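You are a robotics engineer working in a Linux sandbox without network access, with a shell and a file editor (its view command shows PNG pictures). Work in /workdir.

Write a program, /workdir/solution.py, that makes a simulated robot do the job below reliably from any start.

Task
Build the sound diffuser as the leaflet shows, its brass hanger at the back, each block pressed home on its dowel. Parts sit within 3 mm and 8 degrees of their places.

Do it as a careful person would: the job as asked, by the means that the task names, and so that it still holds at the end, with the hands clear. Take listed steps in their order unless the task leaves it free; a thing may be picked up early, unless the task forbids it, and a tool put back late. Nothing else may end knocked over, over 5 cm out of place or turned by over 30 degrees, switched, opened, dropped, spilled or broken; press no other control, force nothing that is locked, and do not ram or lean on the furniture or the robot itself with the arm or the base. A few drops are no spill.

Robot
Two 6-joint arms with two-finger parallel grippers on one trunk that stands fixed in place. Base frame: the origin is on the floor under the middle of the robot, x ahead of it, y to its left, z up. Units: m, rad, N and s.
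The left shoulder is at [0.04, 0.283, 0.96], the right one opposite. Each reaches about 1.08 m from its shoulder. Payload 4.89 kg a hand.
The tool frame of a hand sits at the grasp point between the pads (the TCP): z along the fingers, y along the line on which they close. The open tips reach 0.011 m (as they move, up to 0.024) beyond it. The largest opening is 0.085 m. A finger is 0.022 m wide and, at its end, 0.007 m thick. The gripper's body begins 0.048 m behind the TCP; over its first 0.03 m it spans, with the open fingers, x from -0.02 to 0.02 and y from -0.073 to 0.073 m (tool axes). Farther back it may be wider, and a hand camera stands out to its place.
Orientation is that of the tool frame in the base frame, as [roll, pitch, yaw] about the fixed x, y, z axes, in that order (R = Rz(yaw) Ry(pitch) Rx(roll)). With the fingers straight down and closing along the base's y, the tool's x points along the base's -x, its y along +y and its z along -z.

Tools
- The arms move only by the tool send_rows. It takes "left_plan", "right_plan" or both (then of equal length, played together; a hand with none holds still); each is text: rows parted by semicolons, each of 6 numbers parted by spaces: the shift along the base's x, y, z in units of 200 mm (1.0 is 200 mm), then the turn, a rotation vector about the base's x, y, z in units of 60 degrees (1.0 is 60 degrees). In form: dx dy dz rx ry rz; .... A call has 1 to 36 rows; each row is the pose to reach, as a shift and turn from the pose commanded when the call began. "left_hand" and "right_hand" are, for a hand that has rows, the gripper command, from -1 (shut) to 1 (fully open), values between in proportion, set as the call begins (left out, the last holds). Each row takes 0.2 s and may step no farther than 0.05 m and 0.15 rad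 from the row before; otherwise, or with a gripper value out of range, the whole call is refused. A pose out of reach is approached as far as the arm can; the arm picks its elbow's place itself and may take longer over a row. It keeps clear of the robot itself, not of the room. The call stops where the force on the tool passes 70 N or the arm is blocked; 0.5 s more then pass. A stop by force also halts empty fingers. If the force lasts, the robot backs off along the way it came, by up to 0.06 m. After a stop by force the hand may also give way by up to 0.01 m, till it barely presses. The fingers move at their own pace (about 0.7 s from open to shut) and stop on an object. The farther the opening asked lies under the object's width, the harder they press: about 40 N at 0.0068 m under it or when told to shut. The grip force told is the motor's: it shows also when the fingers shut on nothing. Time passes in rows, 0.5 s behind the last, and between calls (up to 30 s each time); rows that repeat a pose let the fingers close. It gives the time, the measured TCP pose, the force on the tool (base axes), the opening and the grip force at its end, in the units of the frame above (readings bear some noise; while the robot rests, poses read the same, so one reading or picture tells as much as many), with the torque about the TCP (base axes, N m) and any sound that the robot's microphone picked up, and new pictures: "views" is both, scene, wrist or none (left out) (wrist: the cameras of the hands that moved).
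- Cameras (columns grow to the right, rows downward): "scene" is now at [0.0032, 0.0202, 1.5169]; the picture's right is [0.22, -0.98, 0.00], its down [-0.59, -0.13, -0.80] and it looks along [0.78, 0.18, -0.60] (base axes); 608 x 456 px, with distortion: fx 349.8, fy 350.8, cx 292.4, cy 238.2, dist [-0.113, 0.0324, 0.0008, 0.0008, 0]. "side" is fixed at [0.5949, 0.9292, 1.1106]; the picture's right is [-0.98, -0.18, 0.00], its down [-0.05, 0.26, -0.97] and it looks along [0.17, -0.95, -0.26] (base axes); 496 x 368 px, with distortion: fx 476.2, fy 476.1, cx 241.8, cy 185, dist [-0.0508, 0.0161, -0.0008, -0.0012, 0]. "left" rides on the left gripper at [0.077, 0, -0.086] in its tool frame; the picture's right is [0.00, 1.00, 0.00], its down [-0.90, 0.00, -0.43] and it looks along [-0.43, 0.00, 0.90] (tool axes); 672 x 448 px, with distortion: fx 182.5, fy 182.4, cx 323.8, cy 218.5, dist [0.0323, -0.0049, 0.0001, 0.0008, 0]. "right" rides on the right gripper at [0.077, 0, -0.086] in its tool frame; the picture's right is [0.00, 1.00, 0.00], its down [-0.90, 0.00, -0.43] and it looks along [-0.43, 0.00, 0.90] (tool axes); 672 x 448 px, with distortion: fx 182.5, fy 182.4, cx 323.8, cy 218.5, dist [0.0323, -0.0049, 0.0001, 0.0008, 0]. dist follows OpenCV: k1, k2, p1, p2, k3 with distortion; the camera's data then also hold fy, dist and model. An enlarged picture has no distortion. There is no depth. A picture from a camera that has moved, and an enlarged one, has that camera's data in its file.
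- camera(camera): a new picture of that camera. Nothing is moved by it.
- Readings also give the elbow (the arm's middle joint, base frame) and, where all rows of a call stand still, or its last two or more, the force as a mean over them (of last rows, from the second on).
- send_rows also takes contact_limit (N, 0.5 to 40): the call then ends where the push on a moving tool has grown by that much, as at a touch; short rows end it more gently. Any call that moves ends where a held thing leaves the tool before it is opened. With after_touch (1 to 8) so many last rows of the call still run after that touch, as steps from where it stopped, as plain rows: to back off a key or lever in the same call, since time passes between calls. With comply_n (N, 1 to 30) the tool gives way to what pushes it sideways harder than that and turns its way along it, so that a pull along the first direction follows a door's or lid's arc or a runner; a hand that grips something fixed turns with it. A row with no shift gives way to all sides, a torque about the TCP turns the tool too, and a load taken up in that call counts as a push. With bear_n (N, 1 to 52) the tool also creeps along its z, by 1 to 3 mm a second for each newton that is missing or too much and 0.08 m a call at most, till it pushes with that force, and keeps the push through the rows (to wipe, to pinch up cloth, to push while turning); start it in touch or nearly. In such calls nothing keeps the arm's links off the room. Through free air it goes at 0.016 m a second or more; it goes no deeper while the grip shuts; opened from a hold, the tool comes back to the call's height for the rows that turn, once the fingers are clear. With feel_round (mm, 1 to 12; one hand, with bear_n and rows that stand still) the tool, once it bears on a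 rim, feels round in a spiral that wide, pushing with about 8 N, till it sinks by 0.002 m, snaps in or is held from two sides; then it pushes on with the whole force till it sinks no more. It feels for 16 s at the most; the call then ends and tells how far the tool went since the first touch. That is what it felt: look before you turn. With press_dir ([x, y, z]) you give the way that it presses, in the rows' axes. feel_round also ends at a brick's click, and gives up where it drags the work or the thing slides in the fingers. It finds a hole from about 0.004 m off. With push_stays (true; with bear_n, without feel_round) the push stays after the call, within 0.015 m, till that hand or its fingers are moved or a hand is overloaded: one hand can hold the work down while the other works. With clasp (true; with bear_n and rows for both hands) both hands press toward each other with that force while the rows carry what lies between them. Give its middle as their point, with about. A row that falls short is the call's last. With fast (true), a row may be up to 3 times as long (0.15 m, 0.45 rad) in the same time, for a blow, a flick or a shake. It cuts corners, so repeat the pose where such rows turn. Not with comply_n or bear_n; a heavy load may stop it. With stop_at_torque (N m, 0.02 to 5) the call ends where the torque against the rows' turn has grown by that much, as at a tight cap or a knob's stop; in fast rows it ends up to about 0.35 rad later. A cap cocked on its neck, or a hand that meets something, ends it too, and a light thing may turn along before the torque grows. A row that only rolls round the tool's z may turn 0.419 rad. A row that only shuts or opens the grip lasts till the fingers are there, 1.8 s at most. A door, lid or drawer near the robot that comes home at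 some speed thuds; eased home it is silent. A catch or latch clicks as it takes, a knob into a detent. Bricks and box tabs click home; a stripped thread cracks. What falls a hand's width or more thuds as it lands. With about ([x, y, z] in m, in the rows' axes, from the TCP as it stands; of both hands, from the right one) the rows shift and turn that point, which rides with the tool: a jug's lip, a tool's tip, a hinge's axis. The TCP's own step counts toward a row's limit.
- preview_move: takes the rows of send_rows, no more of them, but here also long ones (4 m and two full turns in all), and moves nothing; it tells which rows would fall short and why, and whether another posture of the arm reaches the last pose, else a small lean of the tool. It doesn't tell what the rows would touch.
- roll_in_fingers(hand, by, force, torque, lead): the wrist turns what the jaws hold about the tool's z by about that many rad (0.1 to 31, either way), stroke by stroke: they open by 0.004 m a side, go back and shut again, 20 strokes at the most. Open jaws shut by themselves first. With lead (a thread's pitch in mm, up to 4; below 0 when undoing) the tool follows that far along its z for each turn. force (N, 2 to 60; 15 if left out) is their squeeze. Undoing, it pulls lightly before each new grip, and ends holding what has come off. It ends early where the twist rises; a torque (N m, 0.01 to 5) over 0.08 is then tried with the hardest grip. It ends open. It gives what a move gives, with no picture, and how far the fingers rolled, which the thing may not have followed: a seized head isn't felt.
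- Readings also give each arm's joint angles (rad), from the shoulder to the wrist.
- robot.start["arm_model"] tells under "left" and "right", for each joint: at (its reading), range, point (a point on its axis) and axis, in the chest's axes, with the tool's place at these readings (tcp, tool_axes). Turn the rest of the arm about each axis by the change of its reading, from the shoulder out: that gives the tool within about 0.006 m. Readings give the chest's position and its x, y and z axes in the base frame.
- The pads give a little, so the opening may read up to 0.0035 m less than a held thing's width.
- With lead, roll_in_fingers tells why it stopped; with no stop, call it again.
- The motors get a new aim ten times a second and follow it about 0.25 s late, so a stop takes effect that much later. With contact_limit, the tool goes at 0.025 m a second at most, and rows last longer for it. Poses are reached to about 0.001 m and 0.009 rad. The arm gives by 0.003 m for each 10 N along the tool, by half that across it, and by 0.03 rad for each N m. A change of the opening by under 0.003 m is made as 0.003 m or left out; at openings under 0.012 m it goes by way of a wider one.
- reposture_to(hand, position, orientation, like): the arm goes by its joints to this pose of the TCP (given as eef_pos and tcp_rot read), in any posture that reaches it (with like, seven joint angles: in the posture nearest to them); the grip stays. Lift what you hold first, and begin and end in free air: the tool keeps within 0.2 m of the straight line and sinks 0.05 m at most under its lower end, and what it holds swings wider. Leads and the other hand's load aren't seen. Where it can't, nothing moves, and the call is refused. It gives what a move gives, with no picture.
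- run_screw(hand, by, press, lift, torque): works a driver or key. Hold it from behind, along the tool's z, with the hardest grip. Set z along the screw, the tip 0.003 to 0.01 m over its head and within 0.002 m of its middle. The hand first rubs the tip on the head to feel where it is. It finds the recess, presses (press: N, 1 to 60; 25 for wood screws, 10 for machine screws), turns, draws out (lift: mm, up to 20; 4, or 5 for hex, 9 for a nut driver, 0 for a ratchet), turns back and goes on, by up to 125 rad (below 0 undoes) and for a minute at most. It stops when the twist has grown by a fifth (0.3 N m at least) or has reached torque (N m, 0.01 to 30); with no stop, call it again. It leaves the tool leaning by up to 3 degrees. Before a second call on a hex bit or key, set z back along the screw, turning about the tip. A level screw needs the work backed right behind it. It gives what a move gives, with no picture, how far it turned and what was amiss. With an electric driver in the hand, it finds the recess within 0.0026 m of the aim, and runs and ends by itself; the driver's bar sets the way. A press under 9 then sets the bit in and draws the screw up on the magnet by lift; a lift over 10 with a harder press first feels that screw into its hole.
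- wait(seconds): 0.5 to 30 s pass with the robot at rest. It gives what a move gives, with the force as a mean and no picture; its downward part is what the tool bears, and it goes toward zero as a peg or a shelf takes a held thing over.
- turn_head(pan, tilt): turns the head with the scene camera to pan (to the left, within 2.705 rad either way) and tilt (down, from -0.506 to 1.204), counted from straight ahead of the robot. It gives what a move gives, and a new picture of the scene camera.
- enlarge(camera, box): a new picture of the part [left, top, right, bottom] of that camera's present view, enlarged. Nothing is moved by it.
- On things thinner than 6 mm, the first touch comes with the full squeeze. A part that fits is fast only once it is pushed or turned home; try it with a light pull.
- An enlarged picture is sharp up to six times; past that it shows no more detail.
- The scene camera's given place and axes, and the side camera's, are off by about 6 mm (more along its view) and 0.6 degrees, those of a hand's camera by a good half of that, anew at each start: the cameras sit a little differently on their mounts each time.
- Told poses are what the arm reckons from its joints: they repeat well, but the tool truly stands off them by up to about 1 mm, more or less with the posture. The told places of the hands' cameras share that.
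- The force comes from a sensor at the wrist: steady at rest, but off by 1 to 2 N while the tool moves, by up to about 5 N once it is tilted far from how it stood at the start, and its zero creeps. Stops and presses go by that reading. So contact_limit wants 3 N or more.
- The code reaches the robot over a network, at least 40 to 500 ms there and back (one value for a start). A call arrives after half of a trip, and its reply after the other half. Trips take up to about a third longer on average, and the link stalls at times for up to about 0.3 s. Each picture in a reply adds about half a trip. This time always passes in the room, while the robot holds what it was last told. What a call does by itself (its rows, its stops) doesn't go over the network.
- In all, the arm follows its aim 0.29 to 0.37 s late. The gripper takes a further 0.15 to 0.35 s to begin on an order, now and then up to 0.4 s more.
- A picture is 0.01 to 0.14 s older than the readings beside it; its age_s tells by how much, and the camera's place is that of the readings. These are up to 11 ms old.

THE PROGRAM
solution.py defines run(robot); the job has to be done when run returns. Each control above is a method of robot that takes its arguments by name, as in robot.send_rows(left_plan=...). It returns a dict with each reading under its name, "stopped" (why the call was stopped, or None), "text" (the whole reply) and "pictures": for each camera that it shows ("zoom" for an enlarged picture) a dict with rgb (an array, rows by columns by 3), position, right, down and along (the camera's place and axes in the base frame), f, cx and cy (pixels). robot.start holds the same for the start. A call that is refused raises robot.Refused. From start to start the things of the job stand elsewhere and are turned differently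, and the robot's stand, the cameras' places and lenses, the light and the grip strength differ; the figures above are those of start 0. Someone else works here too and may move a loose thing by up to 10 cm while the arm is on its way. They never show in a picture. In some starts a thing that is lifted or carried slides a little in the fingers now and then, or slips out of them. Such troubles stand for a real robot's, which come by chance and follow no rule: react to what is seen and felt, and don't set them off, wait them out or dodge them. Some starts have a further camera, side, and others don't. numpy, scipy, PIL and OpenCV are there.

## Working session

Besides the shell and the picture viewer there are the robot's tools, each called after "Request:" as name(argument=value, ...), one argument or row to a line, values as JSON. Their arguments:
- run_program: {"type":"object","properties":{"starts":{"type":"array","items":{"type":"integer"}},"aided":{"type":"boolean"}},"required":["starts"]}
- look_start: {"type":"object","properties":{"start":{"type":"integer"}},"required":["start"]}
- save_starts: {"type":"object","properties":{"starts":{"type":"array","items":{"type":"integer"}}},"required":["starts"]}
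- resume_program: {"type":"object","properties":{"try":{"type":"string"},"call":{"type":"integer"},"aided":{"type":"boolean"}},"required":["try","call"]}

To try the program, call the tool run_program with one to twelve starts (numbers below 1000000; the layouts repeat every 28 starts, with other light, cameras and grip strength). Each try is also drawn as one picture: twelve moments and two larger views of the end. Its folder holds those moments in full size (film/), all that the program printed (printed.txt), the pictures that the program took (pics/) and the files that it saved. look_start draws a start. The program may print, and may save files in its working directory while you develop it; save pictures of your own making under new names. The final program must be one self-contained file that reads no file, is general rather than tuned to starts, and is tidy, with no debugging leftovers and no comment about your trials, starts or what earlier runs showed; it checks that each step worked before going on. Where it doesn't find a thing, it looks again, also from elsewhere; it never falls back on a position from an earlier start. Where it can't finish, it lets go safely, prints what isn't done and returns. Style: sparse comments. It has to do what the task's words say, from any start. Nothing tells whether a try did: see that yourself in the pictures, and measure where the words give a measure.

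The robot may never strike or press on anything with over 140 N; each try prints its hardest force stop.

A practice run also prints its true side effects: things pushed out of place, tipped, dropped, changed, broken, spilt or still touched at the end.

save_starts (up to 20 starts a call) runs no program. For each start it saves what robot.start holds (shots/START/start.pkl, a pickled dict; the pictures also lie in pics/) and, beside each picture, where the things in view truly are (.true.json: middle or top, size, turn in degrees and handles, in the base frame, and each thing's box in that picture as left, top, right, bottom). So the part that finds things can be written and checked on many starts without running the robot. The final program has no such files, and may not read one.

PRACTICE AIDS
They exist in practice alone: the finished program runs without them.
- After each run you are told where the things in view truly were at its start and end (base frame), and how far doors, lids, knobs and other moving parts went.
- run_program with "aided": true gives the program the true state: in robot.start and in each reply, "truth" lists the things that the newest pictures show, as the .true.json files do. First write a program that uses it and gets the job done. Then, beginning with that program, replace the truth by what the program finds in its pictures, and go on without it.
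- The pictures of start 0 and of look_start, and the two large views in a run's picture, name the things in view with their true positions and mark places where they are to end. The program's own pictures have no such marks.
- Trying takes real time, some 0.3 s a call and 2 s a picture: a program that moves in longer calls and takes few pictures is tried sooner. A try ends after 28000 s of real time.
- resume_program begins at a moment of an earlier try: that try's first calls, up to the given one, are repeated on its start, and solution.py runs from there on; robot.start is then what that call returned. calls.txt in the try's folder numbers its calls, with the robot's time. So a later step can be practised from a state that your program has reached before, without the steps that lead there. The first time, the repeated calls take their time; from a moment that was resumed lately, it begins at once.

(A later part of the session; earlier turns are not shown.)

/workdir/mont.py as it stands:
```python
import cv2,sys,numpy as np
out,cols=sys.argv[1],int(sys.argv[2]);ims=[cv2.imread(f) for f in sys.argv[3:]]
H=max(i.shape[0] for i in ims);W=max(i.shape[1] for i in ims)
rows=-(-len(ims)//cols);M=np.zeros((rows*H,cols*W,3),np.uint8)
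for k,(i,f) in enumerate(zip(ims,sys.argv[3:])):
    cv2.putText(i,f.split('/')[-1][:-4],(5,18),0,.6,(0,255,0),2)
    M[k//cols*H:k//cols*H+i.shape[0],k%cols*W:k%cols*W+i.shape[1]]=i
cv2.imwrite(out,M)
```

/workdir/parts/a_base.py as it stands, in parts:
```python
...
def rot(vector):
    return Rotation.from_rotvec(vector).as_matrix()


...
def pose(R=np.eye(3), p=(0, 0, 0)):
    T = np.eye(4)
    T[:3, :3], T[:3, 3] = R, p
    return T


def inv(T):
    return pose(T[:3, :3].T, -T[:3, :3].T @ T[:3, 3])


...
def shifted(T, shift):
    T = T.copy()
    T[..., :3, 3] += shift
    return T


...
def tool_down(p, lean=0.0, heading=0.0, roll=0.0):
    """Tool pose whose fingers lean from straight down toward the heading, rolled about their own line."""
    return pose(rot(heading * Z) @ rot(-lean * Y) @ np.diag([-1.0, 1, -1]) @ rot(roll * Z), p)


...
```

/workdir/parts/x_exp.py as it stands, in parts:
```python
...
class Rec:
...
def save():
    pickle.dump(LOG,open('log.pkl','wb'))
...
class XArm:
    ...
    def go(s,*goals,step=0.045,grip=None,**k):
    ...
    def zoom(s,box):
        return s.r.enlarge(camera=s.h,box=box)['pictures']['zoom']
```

```bash
cd /workdir; grep -E '^(h |left t)' runs/005_start0/printed.txt | cut -c1-175 | head -24; cd runs/005_start0/pics; python3 /workdir/mont.py /workdir/pics/m2.png 3 *zoom.png
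```

```text
left t 5.3 pos [0.5795 0.0997 1.05  ] err mm [-0.5 -0.3  0. ] mrad [-1.4  1.  -2.8] F [0.8, 0.6, 0.3] M [-0.09, 0.08, 0.07] open 0.0504 0.2 None {}
left t 8.8 pos [0.5795 0.0996 1.0501] err mm [-0.5 -0.4  0.1] mrad [ 2.   2.6 -1.8] F [0.4, 0.6, 0.0] M [-0.07, 0.04, 0.07] open 0.0504 0.1 None {}
left t 13.4 pos [0.7175 0.0371 0.8844] err mm [-0.5 -0.2  0.1] mrad [ 2.9  0.2 -2.2] F [-0.7, 0.6, 0.9] M [-0.05, -0.02, -0.06] open 0.0564 0.1 None {}
left t 14.8 pos [0.7237 0.0332 0.8653] err mm [ 0.3 -0.3  0.7] mrad [ 2.7 -0.3 -1.1] F [-0.6, 0.8, 0.8] M [-0.08, -0.02, -0.09] open 0.0564 0.1 None {}
left t 16.6 pos [0.7234 0.0333 0.7844] err mm [ 0.  -0.2 -0.2] mrad [ 3.6  0.6 -0.4] F [-0.6, 0.9, 0.5] M [-0.07, -0.04, -0.08] open 0.0564 0.1 None {}
left t 19.1 pos [0.723  0.0337 0.7844] err mm [-0.4  0.2 -0.2] mrad [ 3.6  0.6 -0.4] F [-0.4, 0.7, 0.6] M [-0.06, -0.01, -0.07] open 0.0381 39.6 None {}
left t 20.9 pos [0.7227 0.034  0.8541] err mm [-0.7  0.5 -0.5] mrad [ 3.6  0.6 -0.4] F [-0.3, 0.7, 0.2] M [-0.07, -0.02, -0.09] open 0.0381 39.4 None {}
left t 22.3 pos [0.819  0.05   0.8425] err mm [-0.3  0.  -0.1] mrad [ 1.2 -3.9 -1. ] F [-0.8, 0.8, 0.4] M [-0.08, -0.06, -0.1] open 0.0381 39.3 None {}
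left t 25.0 pos [0.819  0.0496 0.819 ] err mm [-0.3 -0.4  0.4] mrad [ 1.2 -3.9  1. ] F [-0.5, 1.0, 0.5] M [-0.11, -0.02, -0.12] open 0.0381 39.7 None {}
h 0.014 left t 26.0 pos [0.8192 0.0499 0.8168] err mm [-0.1 -0.1  0.2] mrad [ 1.2 -3.9  1. ] F [-0.5, 0.5, 0.5] M [-0.05, -0.01, -0.07] open 0.0381 39.4 None {}
h 0.012 left t 27.0 pos [0.819  0.0498 0.8149] err mm [-0.3 -0.2  0.3] mrad [ 1.2 -3.9  1. ] F [-0.4, 0.7, 0.9] M [-0.07, 0.03, -0.09] open 0.0381 39.6 None {}
h 0.01 left t 28.0 pos [0.8192 0.0498 0.8125] err mm [-0.1 -0.2 -0.1] mrad [ 1.2 -3.9  1. ] F [-0.3, 0.6, 0.7] M [-0.06, 0.03, -0.07] open 0.0381 39.2 None {}
h 0.008 left t 29.0 pos [0.8188 0.0499 0.8106] err mm [-0.5 -0.1  0. ] mrad [ 1.2 -3.9  1. ] F [-0.9, 0.5, 0.6] M [-0.06, -0.04, -0.06] open 0.0381 39.3 None {}
h 0.006 left t 30.0 pos [0.8191 0.0499 0.8085] err mm [-0.2 -0.1 -0.1] mrad [ 1.2 -3.9  1. ] F [-1.3, 0.4, 1.2] M [-0.02, 0.05, -0.05] open 0.0381 39.6 None {}
h 0.004 left t 31.0 pos [0.8191 0.0497 0.8064] err mm [-0.2 -0.3 -0.2] mrad [ 1.2 -3.9  1. ] F [-1.2, 0.6, 0.7] M [-0.05, -0.03, -0.07] open 0.0381 39.5 None {}
h 0.002 left t 32.0 pos [0.819  0.0498 0.8044] err mm [-0.3 -0.2 -0.2] mrad [ 1.2 -3.9  1. ] F [-0.6, 0.8, 0.7] M [-0.07, -0.01, -0.1] open 0.0381 39.2 None {}
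h 0.0 left t 33.0 pos [0.819  0.0498 0.8037] err mm [-0.3 -0.2  1.1] mrad [ 1.2 -5.9 -1. ] F [-0.6, 0.7, 3.1] M [-0.05, 0.01, -0.09] open 0.0381 39.5 None {}
h -0.002 left t 34.0 pos [0.819  0.0498 0.8036] err mm [-0.3 -0.2  3. ] mrad [ 1.2 -3.9  1. ] F [-0.8, 1.3, 6.7] M [-0.06, -0.08, -0.11] open 0.0381 40.0 None {}
h -0.004 left t 35.0 pos [0.819  0.0497 0.8035] err mm [-0.3 -0.3  4.9] mrad [-0.3 -5.9  1.7] F [-1.3, 1.2, 10.1] M [-0.01, -0.05, -0.08] open 0.0381 39.7 None {}
h -0.006 left t 36.0 pos [0.8189 0.0496 0.8035] err mm [-0.4 -0.4  6.9] mrad [-0.4 -6.9  1.6] F [-2.3, 1.8, 13.6] M [-0.04, -0.07, -0.11] open 0.0381 39.7 None {}
h -0.008 left t 37.1 pos [0.8189 0.0494 0.8034] err mm [-0.4 -0.6  8.8] mrad [  0.5 -10.9   1.4] F [-2.5, 2.0, 16.6] M [-0.02, -0.06, -0.11] open 0.0381 39.5 None {}
h -0.01 left t 38.1 pos [0.8188 0.0495 0.8032] err mm [-0.5 -0.5 10.6] mrad [ -2.7 -13.9   1.7] F [-2.3, 0.4, 19.6] M [-0.06, -0.13, -0.1] open 0.0381 39.5 None {}
h -0.012 left t 39.1 pos [0.8188 0.0494 0.8033] err mm [-0.5 -0.6 12.7] mrad [ -1.2 -15.9   2. ] F [-3.4, 2.5, 21.2] M [-0.02, -0.18, -0.08] open 0.0381 39.3 None {}
left t 40.5 pos [0.8187 0.0499 0.8038] err mm [-0.6 -0.1  0.2] mrad [0.3 2.1 0.3] F [-0.9, 0.6, 1.6] M [-0.05, -0.09, -0.08] open 0.0381 40.1 None {}
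```

View /workdir/pics/m2.png

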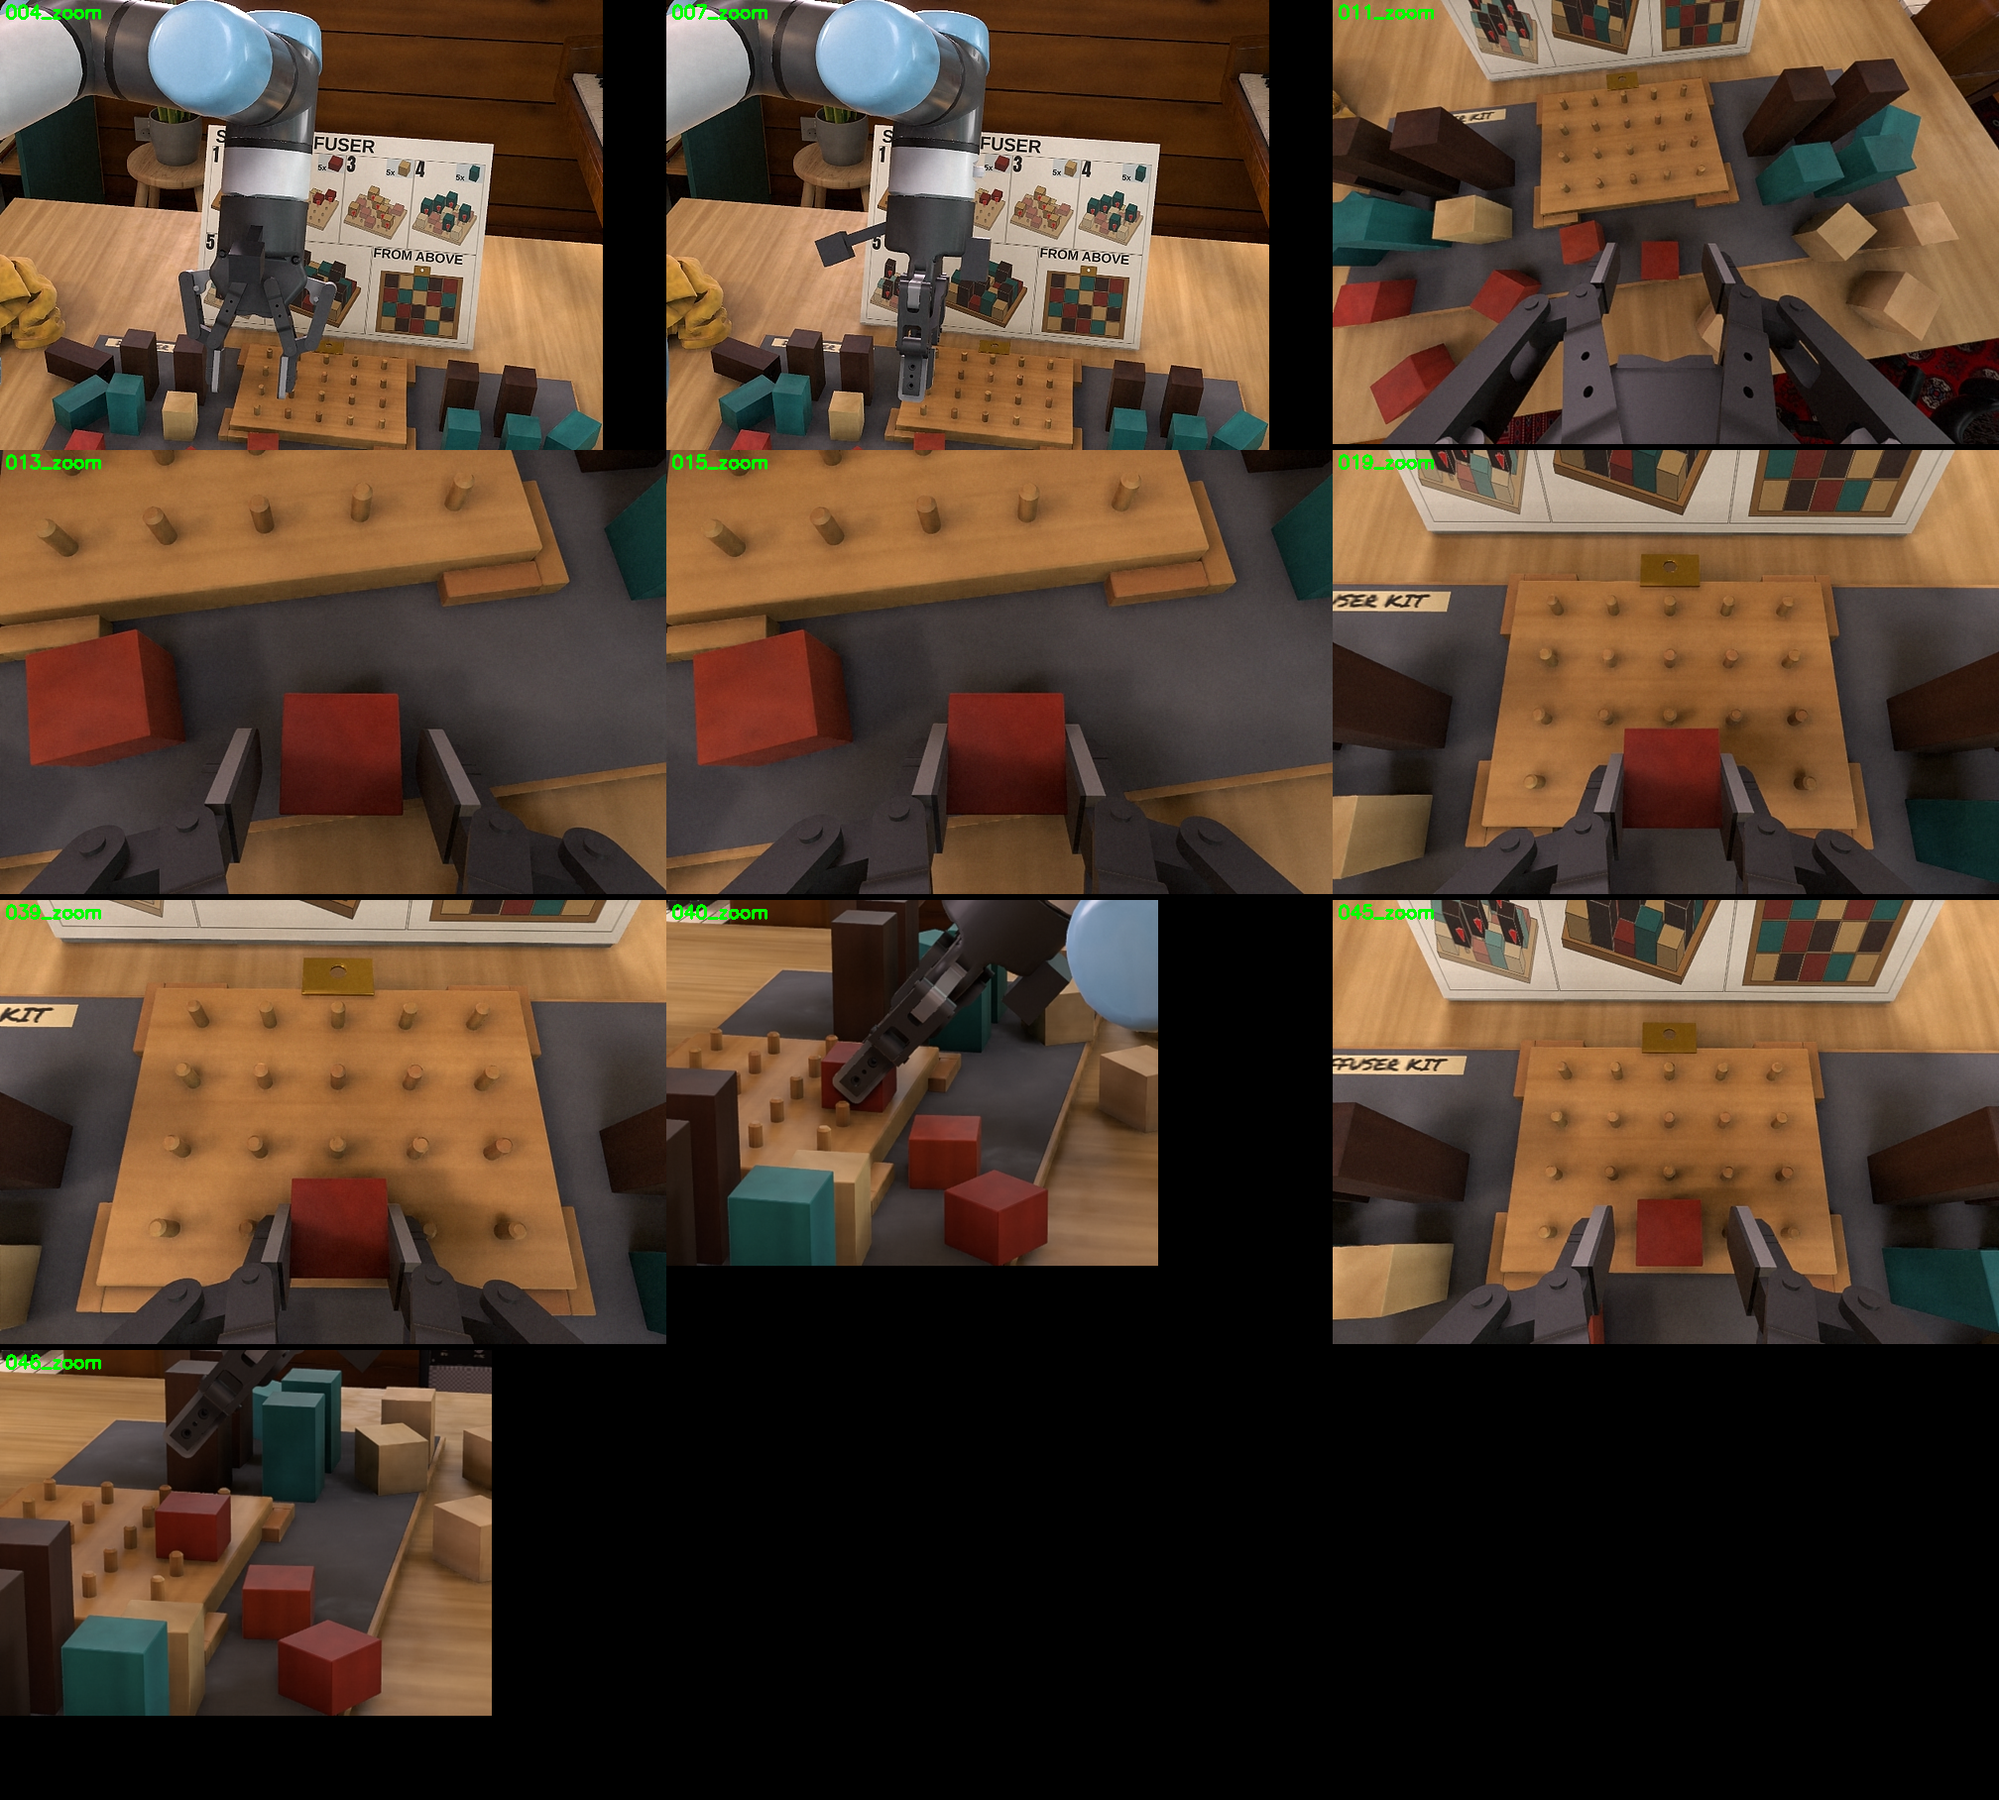

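```bash
cd /workdir; cat > exp/e3.py <<'E'
def tip(w): return 0.011+np.sqrt(0.0575**2-(0.037-(0.0854-w)/2)**2)-0.044
def run(robot):
    robot=Rec(robot)
    L,R=XArm(robot,'left'),XArm(robot,'right')
    R.go(tool_down([0.65,-0.35,1.12]))
    lean=np.radians(40)
    B=pose(rot(np.radians(-8)*Z),[0.734,0.032,0.769])
    G=tool_down([0.004,0,0.015-0.017],lean,0,np.pi)
    G=shifted(G,-tip(0.038)*G[:3,2])
    L.go(tool_down([0.70,0.05,0.95],0.5,0,np.pi/2),shifted(B@G,0.08*Z),grip=0.056)
    L.go(B@G,step=0.02)
    L.go(L.aim,grip=0)
    L.go(shifted(L.aim,0.07*Z),step=0.02)
    P=pose(np.eye(3),[0.83,0.05,0.772+0.015])@G
    L.go(shifted(P,0.02*Z))
    base=set(robot.last.keys())
    def show(r):
        ex=[k for k in r if k not in base and 'allow' not in k]
        if ex: print('   EXTRA',{k:r[k] for k in ex})
    for off in ([0,0.001],[0,0.002],[0,0.003],[0,0.004],[0.002,0],[0.003,0],[-.002,0],[-.003,0]):
        print('OFF',off)
        Q=shifted(P,[*off,0])
        L.go(shifted(Q,0.02*Z))
        for h in (0.010,0.005):
            r=L.go(shifted(Q,h*Z),step=0.003);show(r)
        L.go(shifted(Q,0.02*Z),step=0.01)
    print('PRESS')
    L.go(shifted(P,0.02*Z))
    for h in (0.004,-0.004,-0.012,-0.018,-0.024,-0.030,-0.034):
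        r=L.go(shifted(P,h*Z),step=0.003);show(r)
        print('    ',[t for t in robot.camera(camera='left')['truth'] if abs(t['centre'][0]-.83)<.01 and abs(t['centre'][1]-.05)<.01])
        if r['left_force'][2]>58 or r['stopped']:break
    print('PULL')
    for h in (0.0,0.004,0.008,0.012,0.016,0.02,0.026):
        r=L.go(shifted(P,h*Z),step=0.004);show(r)
    L.zoom([200,100,450,330])
    save()
E
cat parts/a_base.py parts/x_exp.py exp/e3.py > solution.py; cat > pr.sh <<'E'
#!/bin/bash
# print the newest run's output
d=$(ls -d /workdir/runs/* | sort -V | tail -1); echo $d; cat $d/printed.txt
E
chmod +x pr.sh
```

```text
(no output)
```

Request:
run_program(
  starts=[0],
  aided=true,
)

```text
start 0: the program ran to its end; ended at 78 s after 62 calls; force stops 0; side effects: df back is still touched; df block is still touched; picture: runs/006_start0/film.png
truly, at the start (base frame, m): diffuser block middle [0.662, -0.028, 0.764], turned 132.0 degrees; diffuser block middle [0.871, -0.125, 0.799], turned -92.0 degrees; diffuser block middle [0.734, 0.032, 0.769], turned 82.0 degrees; diffuser block middle [0.802, -0.125, 0.789], turned -90.0 degrees; diffuser block middle [0.737, -0.16, 0.773], turned 93.0 degrees; diffuser block middle [0.841, -0.266, 0.773], turned -48.0 degrees; diffuser block middle [0.733, 0.33, 0.769], turned -92.0 degrees; diffuser block middle [0.871, 0.225, 0.799], turned -88.0 degrees; diffuser block middle [0.802, 0.225, 0.779], turned -87.0 degrees; diffuser block middle [0.871, 0.295, 0.799], turned -93.0 degrees; diffuser block middle [0.721, 0.194, 0.769], turned 147.0 degrees; diffuser block middle [0.802, -0.195, 0.789], turned -92.0 degrees; diffuser block middle [0.659, -0.205, 0.764], turned 129.0 degrees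; diffuser block middle [0.653, 0.285, 0.76], turned 34.0 degrees; diffuser block middle [0.802, 0.295, 0.789], turned -91.0 degrees; diffuser block middle [0.871, -0.195, 0.799], turned -93.0 degrees
truly, at the end (base frame, m): diffuser block middle [0.662, -0.028, 0.764], turned 132.0 degrees; diffuser block middle [0.871, -0.125, 0.799], turned -92.0 degrees; diffuser block middle [0.829, 0.05, 0.819], turned 90.0 degrees; diffuser block middle [0.802, -0.125, 0.789], turned -90.0 degrees; diffuser block middle [0.737, -0.16, 0.773], turned 95.0 degrees; diffuser block middle [0.841, -0.266, 0.773], turned -50.0 degrees; diffuser block middle [0.733, 0.33, 0.769], turned -92.0 degrees; diffuser block middle [0.871, 0.225, 0.799], turned -88.0 degrees; diffuser block middle [0.802, 0.225, 0.779], turned -87.0 degrees; diffuser block middle [0.871, 0.295, 0.799], turned -93.0 degrees; diffuser block middle [0.721, 0.194, 0.769], turned 147.0 degrees; diffuser block middle [0.802, -0.195, 0.789], turned -92.0 degrees; diffuser block middle [0.659, -0.205, 0.764], turned 129.0 degrees; diffuser block middle [0.653, 0.285, 0.76], turned 34.0 degrees; diffuser block middle [0.802, 0.295, 0.789], turned -91.0 degrees; diffuser block middle [0.871, -0.195, 0.799], turned -93.0 degrees
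 -0.16, -0.08] open 0.0381 40.1 None {}
   EXTRA {'heard': 'snap'}
     [{'name': 'diffuser block', 'centre': [0.83, 0.05, 0.787], 'size': [0.038, 0.038, 0.03], 'yaw': 90.0, 'tilt': 0, 'foot_top_z': [0.772, 0.802]}]
left t 62.8 pos [0.8186 0.05   0.8022] err mm [-0.7  0.  17.6] mrad [ -1.2 -25.9   1. ] F [-5.4, 3.4, 30.8] M [-0.02, -0.25, -0.08] open 0.0381 40.2 None {}
     [{'name': 'diffuser block', 'centre': [0.83, 0.05, 0.787], 'size': [0.038, 0.038, 0.03], 'yaw': 90.0, 'tilt': 0, 'foot_top_z': [0.772, 0.802]}]
left t 64.4 pos [0.8192 0.0499 0.7961] err mm [-0.1 -0.1 17.5] mrad [ -0.4 -29.9   1.6] F [-4.9, 3.1, 30.2] M [0.03, -0.25, -0.08] open 0.0381 39.8 None {}
     [{'name': 'diffuser block', 'centre': [0.83, 0.05, 0.787], 'size': [0.038, 0.038, 0.03], 'yaw': 90.0, 'tilt': 0, 'foot_top_z': [0.772, 0.802]}]
left t 66.0 pos [0.8191 0.0499 0.7961] err mm [-0.2 -0.1 23.5] mrad [ -1.2 -31.9   1. ] F [-7.3, 4.7, 41.2] M [0.06, -0.14, -0.1] open 0.0381 39.5 None {}
     [{'name': 'diffuser block', 'centre': [0.83, 0.05, 0.787], 'size': [0.038, 0.038, 0.03], 'yaw': 90.0, 'tilt': 0, 'foot_top_z': [0.772, 0.802]}]
left t 67.4 pos [0.8191 0.0499 0.796 ] err mm [-0.2 -0.1 27.4] mrad [ -1.1 -34.9   2. ] F [-8.2, 5.5, 48.4] M [0.09, -0.08, -0.1] open 0.0381 40.4 None {}
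     [{'name': 'diffuser block', 'centre': [0.83, 0.05, 0.787], 'size': [0.038, 0.038, 0.03], 'yaw': 90.0, 'tilt': 0, 'foot_top_z': [0.772, 0.802]}]
PULL
left t 70.2 pos [0.82   0.05   0.8007] err mm [ 0.7  0.  -1.9] mrad [1.2 7.1 1. ] F [-0.1, 0.5, -4.3] M [-0.06, 0.21, -0.02] open 0.0381 39.6 None {}
left t 71.4 pos [0.8199 0.0501 0.805 ] err mm [ 0.6  0.1 -1.6] mrad [4.3 7.1 1.6] F [2.0, 0.6, -5.5] M [0.02, 0.22, 0.0] open 0.0381 39.6 None {}
left t 72.6 pos [0.8194 0.0497 0.8092] err mm [ 0.1 -0.3 -1.4] mrad [ 2.8  9.1 -0.7] F [-0.9, 0.6, -4.6] M [0.01, 0.28, -0.03] open 0.0381 39.8 None {}
left t 73.8 pos [0.8197 0.0497 0.8131] err mm [ 0.4 -0.3 -1.5] mrad [ 1.2  9.1 -2. ] F [-0.8, 0.3, -5.0] M [-0.02, 0.22, -0.05] open 0.0381 40.1 None {}
left t 75.0 pos [0.8193 0.0499 0.8169] err mm [ 0.  -0.1 -1.7] mrad [ 2.8  9.1 -0.7] F [-1.1, 0.6, -4.7] M [-0.06, 0.21, -0.07] open 0.0381 40.0 None {}
left t 76.2 pos [0.8193 0.0499 0.8222] err mm [ 0.  -0.1 -0.4] mrad [-2.8  0.1 -2.3] F [-1.1, 0.6, -4.5] M [-0.04, 0.23, -0.08] open 0.0381 40.1 None {}
left t 77.4 pos [0.8187 0.0499 0.8284] err mm [-0.6 -0.1 -0.2] mrad [-2.8  0.1 -0.3] F [-0.7, 0.5, -4.6] M [-0.04, 0.28, -0.09] open 0.0381 39.3 None {}
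```

```bash
cd /workdir; ./pr.sh | sed -e 's/left t [0-9.]* //; s/open 0.0381//; s/None {}//' | cut -c1-220 | tail -n +9 | awk '!/^pos.* 0\.82[0-9]*\] err.*F \[-?[01]\./'
```

```text
OFF [0, 0.001]
pos [0.8189 0.0505 0.8146] err mm [-0.4 -0.5  2. ] mrad [ 0.4 -4.9 -1.6] F [-1.1, -0.3, 3.6] M [-0.13, -0.1, -0.12]  39.9 
pos [0.8192 0.0506 0.8083] err mm [-0.1 -0.4  0.7] mrad [-0.5 -1.9 -2.4] F [-1.7, -1.7, 1.4] M [-0.14, -0.05, -0.11]  40.0 
OFF [0, 0.002]
pos [0.8189 0.0511 0.8149] err mm [-0.4 -0.9  2.3] mrad [-1.2 -4.9 -2. ] F [-1.3, -0.3, 4.1] M [-0.15, -0.05, -0.12]  40.0 
pos [0.8187 0.0507 0.8084] err mm [-0.6 -1.3  0.8] mrad [-2.7 -3.9 -3.3] F [0.3, -2.9, 1.6] M [-0.13, 0.02, -0.1]  39.9 
OFF [0, 0.003]
pos [0.819  0.0518 0.8154] err mm [-0.3 -1.2  2.8] mrad [-1.2 -6.9 -1. ] F [-0.8, -0.9, 4.1] M [-0.08, -0.07, -0.06]  39.6 
pos [0.8191 0.0509 0.8144] err mm [-0.2 -2.1  6.8] mrad [ -5.  -11.9  -3.3] F [-0.4, -3.0, 11.9] M [-0.2, -0.1, -0.12]  40.0 
OFF [0, 0.004]
pos [0.8188 0.0542 0.8167] err mm [-0.5  0.2  4.1] mrad [ 1.2 -6.9 -1. ] F [-2.3, 1.1, 7.2] M [0.0, -0.09, -0.05]  40.2 
pos [0.8186 0.0542 0.8166] err mm [-0.7  0.2  9. ] mrad [ -1.2 -13.9  -1. ] F [-3.9, 2.3, 15.3] M [-0.07, -0.16, -0.08]  39.5 
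OFF [0.002, 0]
pos [0.8206 0.0503 0.8156] err mm [-0.7  0.3  3. ] mrad [ 1.2 -2.9 -1. ] F [-2.4, 1.0, 5.0] M [-0.02, -0.03, -0.06]  39.5 
pos [0.8201 0.0502 0.8151] err mm [-1.2  0.2  7.5] mrad [ 1.2 -6.9 -1. ] F [-5.3, 1.6, 12.5] M [-0.01, 0.07, -0.06]  39.9 
OFF [0.003, 0]
pos [0.8221 0.0497 0.8165] err mm [-0.2 -0.3  3.9] mrad [ 1.2 -4.9 -1. ] F [-1.3, 1.3, 7.2] M [-0.06, -0.01, -0.1]  40.1 
pos [0.822  0.0497 0.8165] err mm [-0.3 -0.3  8.9] mrad [  1.2 -11.9   1. ] F [-3.0, 2.3, 15.5] M [-0.03, -0.01, -0.09]  40.0 
OFF [-0.002, 0]
pos [0.8177 0.0496 0.8152] err mm [ 0.4 -0.4  2.6] mrad [ 1.2 -8.9 -1. ] F [0.7, 0.7, 4.3] M [-0.05, -0.11, -0.07]  39.8 
pos [0.8181 0.0503 0.8085] err mm [0.8 0.3 0.9] mrad [ 1.2 -6.9 -1. ] F [2.2, 0.9, 2.0] M [-0.07, -0.07, -0.09]  40.2 
OFF [-0.003, 0]
pos [0.817  0.0496 0.8151] err mm [ 0.7 -0.4  2.5] mrad [ 1.2 -8.9 -1. ] F [0.6, 1.0, 4.0] M [-0.08, -0.1, -0.09]  39.9 
pos [0.8175 0.0498 0.8142] err mm [ 1.2 -0.2  6.6] mrad [ -1.2 -17.9  -1. ] F [2.4, -0.7, 10.9] M [-0.09, -0.28, -0.09]  39.9 
PRESS
pos [0.819  0.0499 0.8066] err mm [-0.3 -0.1  0. ] mrad [ 1.2  0.1 -2. ] F [-2.3, 0.7, 1.5] M [-0.08, 0.02, -0.09]  40.2 
     [{'name': 'diffuser block', 'centre': [0.83, 0.05, 0.791], 'size': [0.038, 0.038, 0.03], 'yaw': 90.0, 'tilt': 0, 'foot_top_z': [0.776, 0.806]}]
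pos [0.819  0.0501 0.8038] err mm [-0.3  0.1  5.2] mrad [-0.5 -6.9 -2.4] F [-1.5, 1.2, 9.7] M [-0.1, -0.02, -0.1]  39.6 
     [{'name': 'diffuser block', 'centre': [0.83, 0.05, 0.788], 'size': [0.038, 0.038, 0.03], 'yaw': 90.0, 'tilt': 0, 'foot_top_z': [0.773, 0.803]}]
pos [0.8187 0.05   0.8025] err mm [-0.6  0.  11.9] mrad [ -0.4 -17.9   1.6] F [-4.8, 2.6, 21.1] M [-0.05, -0.16, -0.08]  40.1 
   EXTRA {'heard': 'snap'}
     [{'name': 'diffuser block', 'centre': [0.83, 0.05, 0.787], 'size': [0.038, 0.038, 0.03], 'yaw': 90.0, 'tilt': 0, 'foot_top_z': [0.772, 0.802]}]
pos [0.8186 0.05   0.8022] err mm [-0.7  0.  17.6] mrad [ -1.2 -25.9   1. ] F [-5.4, 3.4, 30.8] M [-0.02, -0.25, -0.08]  40.2 
     [{'name': 'diffuser block', 'centre': [0.83, 0.05, 0.787], 'size': [0.038, 0.038, 0.03], 'yaw': 90.0, 'tilt': 0, 'foot_top_z': [0.772, 0.802]}]
pos [0.8192 0.0499 0.7961] err mm [-0.1 -0.1 17.5] mrad [ -0.4 -29.9   1.6] F [-4.9, 3.1, 30.2] M [0.03, -0.25, -0.08]  39.8 
     [{'name': 'diffuser block', 'centre': [0.83, 0.05, 0.787], 'size': [0.038, 0.038, 0.03], 'yaw': 90.0, 'tilt': 0, 'foot_top_z': [0.772, 0.802]}]
pos [0.8191 0.0499 0.7961] err mm [-0.2 -0.1 23.5] mrad [ -1.2 -31.9   1. ] F [-7.3, 4.7, 41.2] M [0.06, -0.14, -0.1]  39.5 
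     [{'name': 'diffuser block', 'centre': [0.83, 0.05, 0.787], 'size': [0.038, 0.038, 0.03], 'yaw': 90.0, 'tilt': 0, 'foot_top_z': [0.772, 0.802]}]
pos [0.8191 0.0499 0.796 ] err mm [-0.2 -0.1 27.4] mrad [ -1.1 -34.9   2. ] F [-8.2, 5.5, 48.4] M [0.09, -0.08, -0.1]  40.4 
     [{'name': 'diffuser block', 'centre': [0.83, 0.05, 0.787], 'size': [0.038, 0.038, 0.03], 'yaw': 90.0, 'tilt': 0, 'foot_top_z': [0.772, 0.802]}]
PULL
pos [0.82   0.05   0.8007] err mm [ 0.7  0.  -1.9] mrad [1.2 7.1 1. ] F [-0.1, 0.5, -4.3] M [-0.06, 0.21, -0.02]  39.6 
pos [0.8199 0.0501 0.805 ] err mm [ 0.6  0.1 -1.6] mrad [4.3 7.1 1.6] F [2.0, 0.6, -5.5] M [0.02, 0.22, 0.0]  39.6 
pos [0.8194 0.0497 0.8092] err mm [ 0.1 -0.3 -1.4] mrad [ 2.8  9.1 -0.7] F [-0.9, 0.6, -4.6] M [0.01, 0.28, -0.03]  39.8 
pos [0.8197 0.0497 0.8131] err mm [ 0.4 -0.3 -1.5] mrad [ 1.2  9.1 -2. ] F [-0.8, 0.3, -5.0] M [-0.02, 0.22, -0.05]  40.1 
pos [0.8193 0.0499 0.8169] err mm [ 0.  -0.1 -1.7] mrad [ 2.8  9.1 -0.7] F [-1.1, 0.6, -4.7] M [-0.06, 0.21, -0.07]  40.0 
```

```bash
cd /workdir; ls -la --time-style=full-iso runs/*/ | grep -E 'runs|solution|printed|log.pkl'; cat > exp/e4.py <<'E'
import time,os
def run(robot):
    t0=time.time()
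    def T(s):
        nonlocal t0
        print(s,round(time.time()-t0,2),robot.last['clock']);t0=time.time()
    robot=Rec(robot)
    print(time.ctime(),os.getcwd(),os.cpu_count(),os.uname())
    L,R=XArm(robot,'left'),XArm(robot,'right')
    robot.wait(seconds=2);T('wait2')
    L.go(shifted(L.aim,[0,0,0.05]));T('short')
    L.go(shifted(L.aim,[0,0.1,0.0]),step=0.01);T('10 rows')
    L.zoom([0,0,672,448]);T('zoom')
    L.zoom([200,100,450,330]);T('zoom')
    robot.camera(camera='left');T('cam')
    a=np.random.rand(700,700)
    for i in range(10): np.linalg.inv(a)
    T('cpu')
    robot.wait(seconds=0.5);T('wait.5')
    print(time.ctime())
E
cat parts/a_base.py parts/x_exp.py exp/e4.py > solution.py
```

```text
runs/003_start0/:
-rw-r--r-- 1 agent agent    7455 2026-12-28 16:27:58.370690475 +0000 printed.txt
-rw-r--r-- 1 agent agent     608 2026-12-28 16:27:38.066449625 +0000 solution.py
runs/004_start0/:
-rw-r--r-- 1 agent agent 19609524 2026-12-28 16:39:13.714718960 +0000 log.pkl
-rw-r--r-- 1 agent agent     2203 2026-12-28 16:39:09.646718788 +0000 printed.txt
-rw-r--r-- 1 agent agent     8169 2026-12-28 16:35:44.924151793 +0000 solution.py
runs/005_start0/:
-rw-r--r-- 1 agent agent 12354955 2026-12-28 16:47:45.370740541 +0000 log.pkl
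-rw-r--r-- 1 agent agent     5812 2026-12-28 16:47:41.574740381 +0000 printed.txt
-rw-r--r-- 1 agent agent     8600 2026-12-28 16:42:39.525406798 +0000 solution.py
runs/006_start0/:
-rw-r--r-- 1 agent agent 10679008 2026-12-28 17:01:36.378775591 +0000 log.pkl
-rw-r--r-- 1 agent agent     9451 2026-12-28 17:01:34.095977116 +0000 printed.txt
-rw-r--r-- 1 agent agent     8687 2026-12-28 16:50:19.504292911 +0000 solution.py
```

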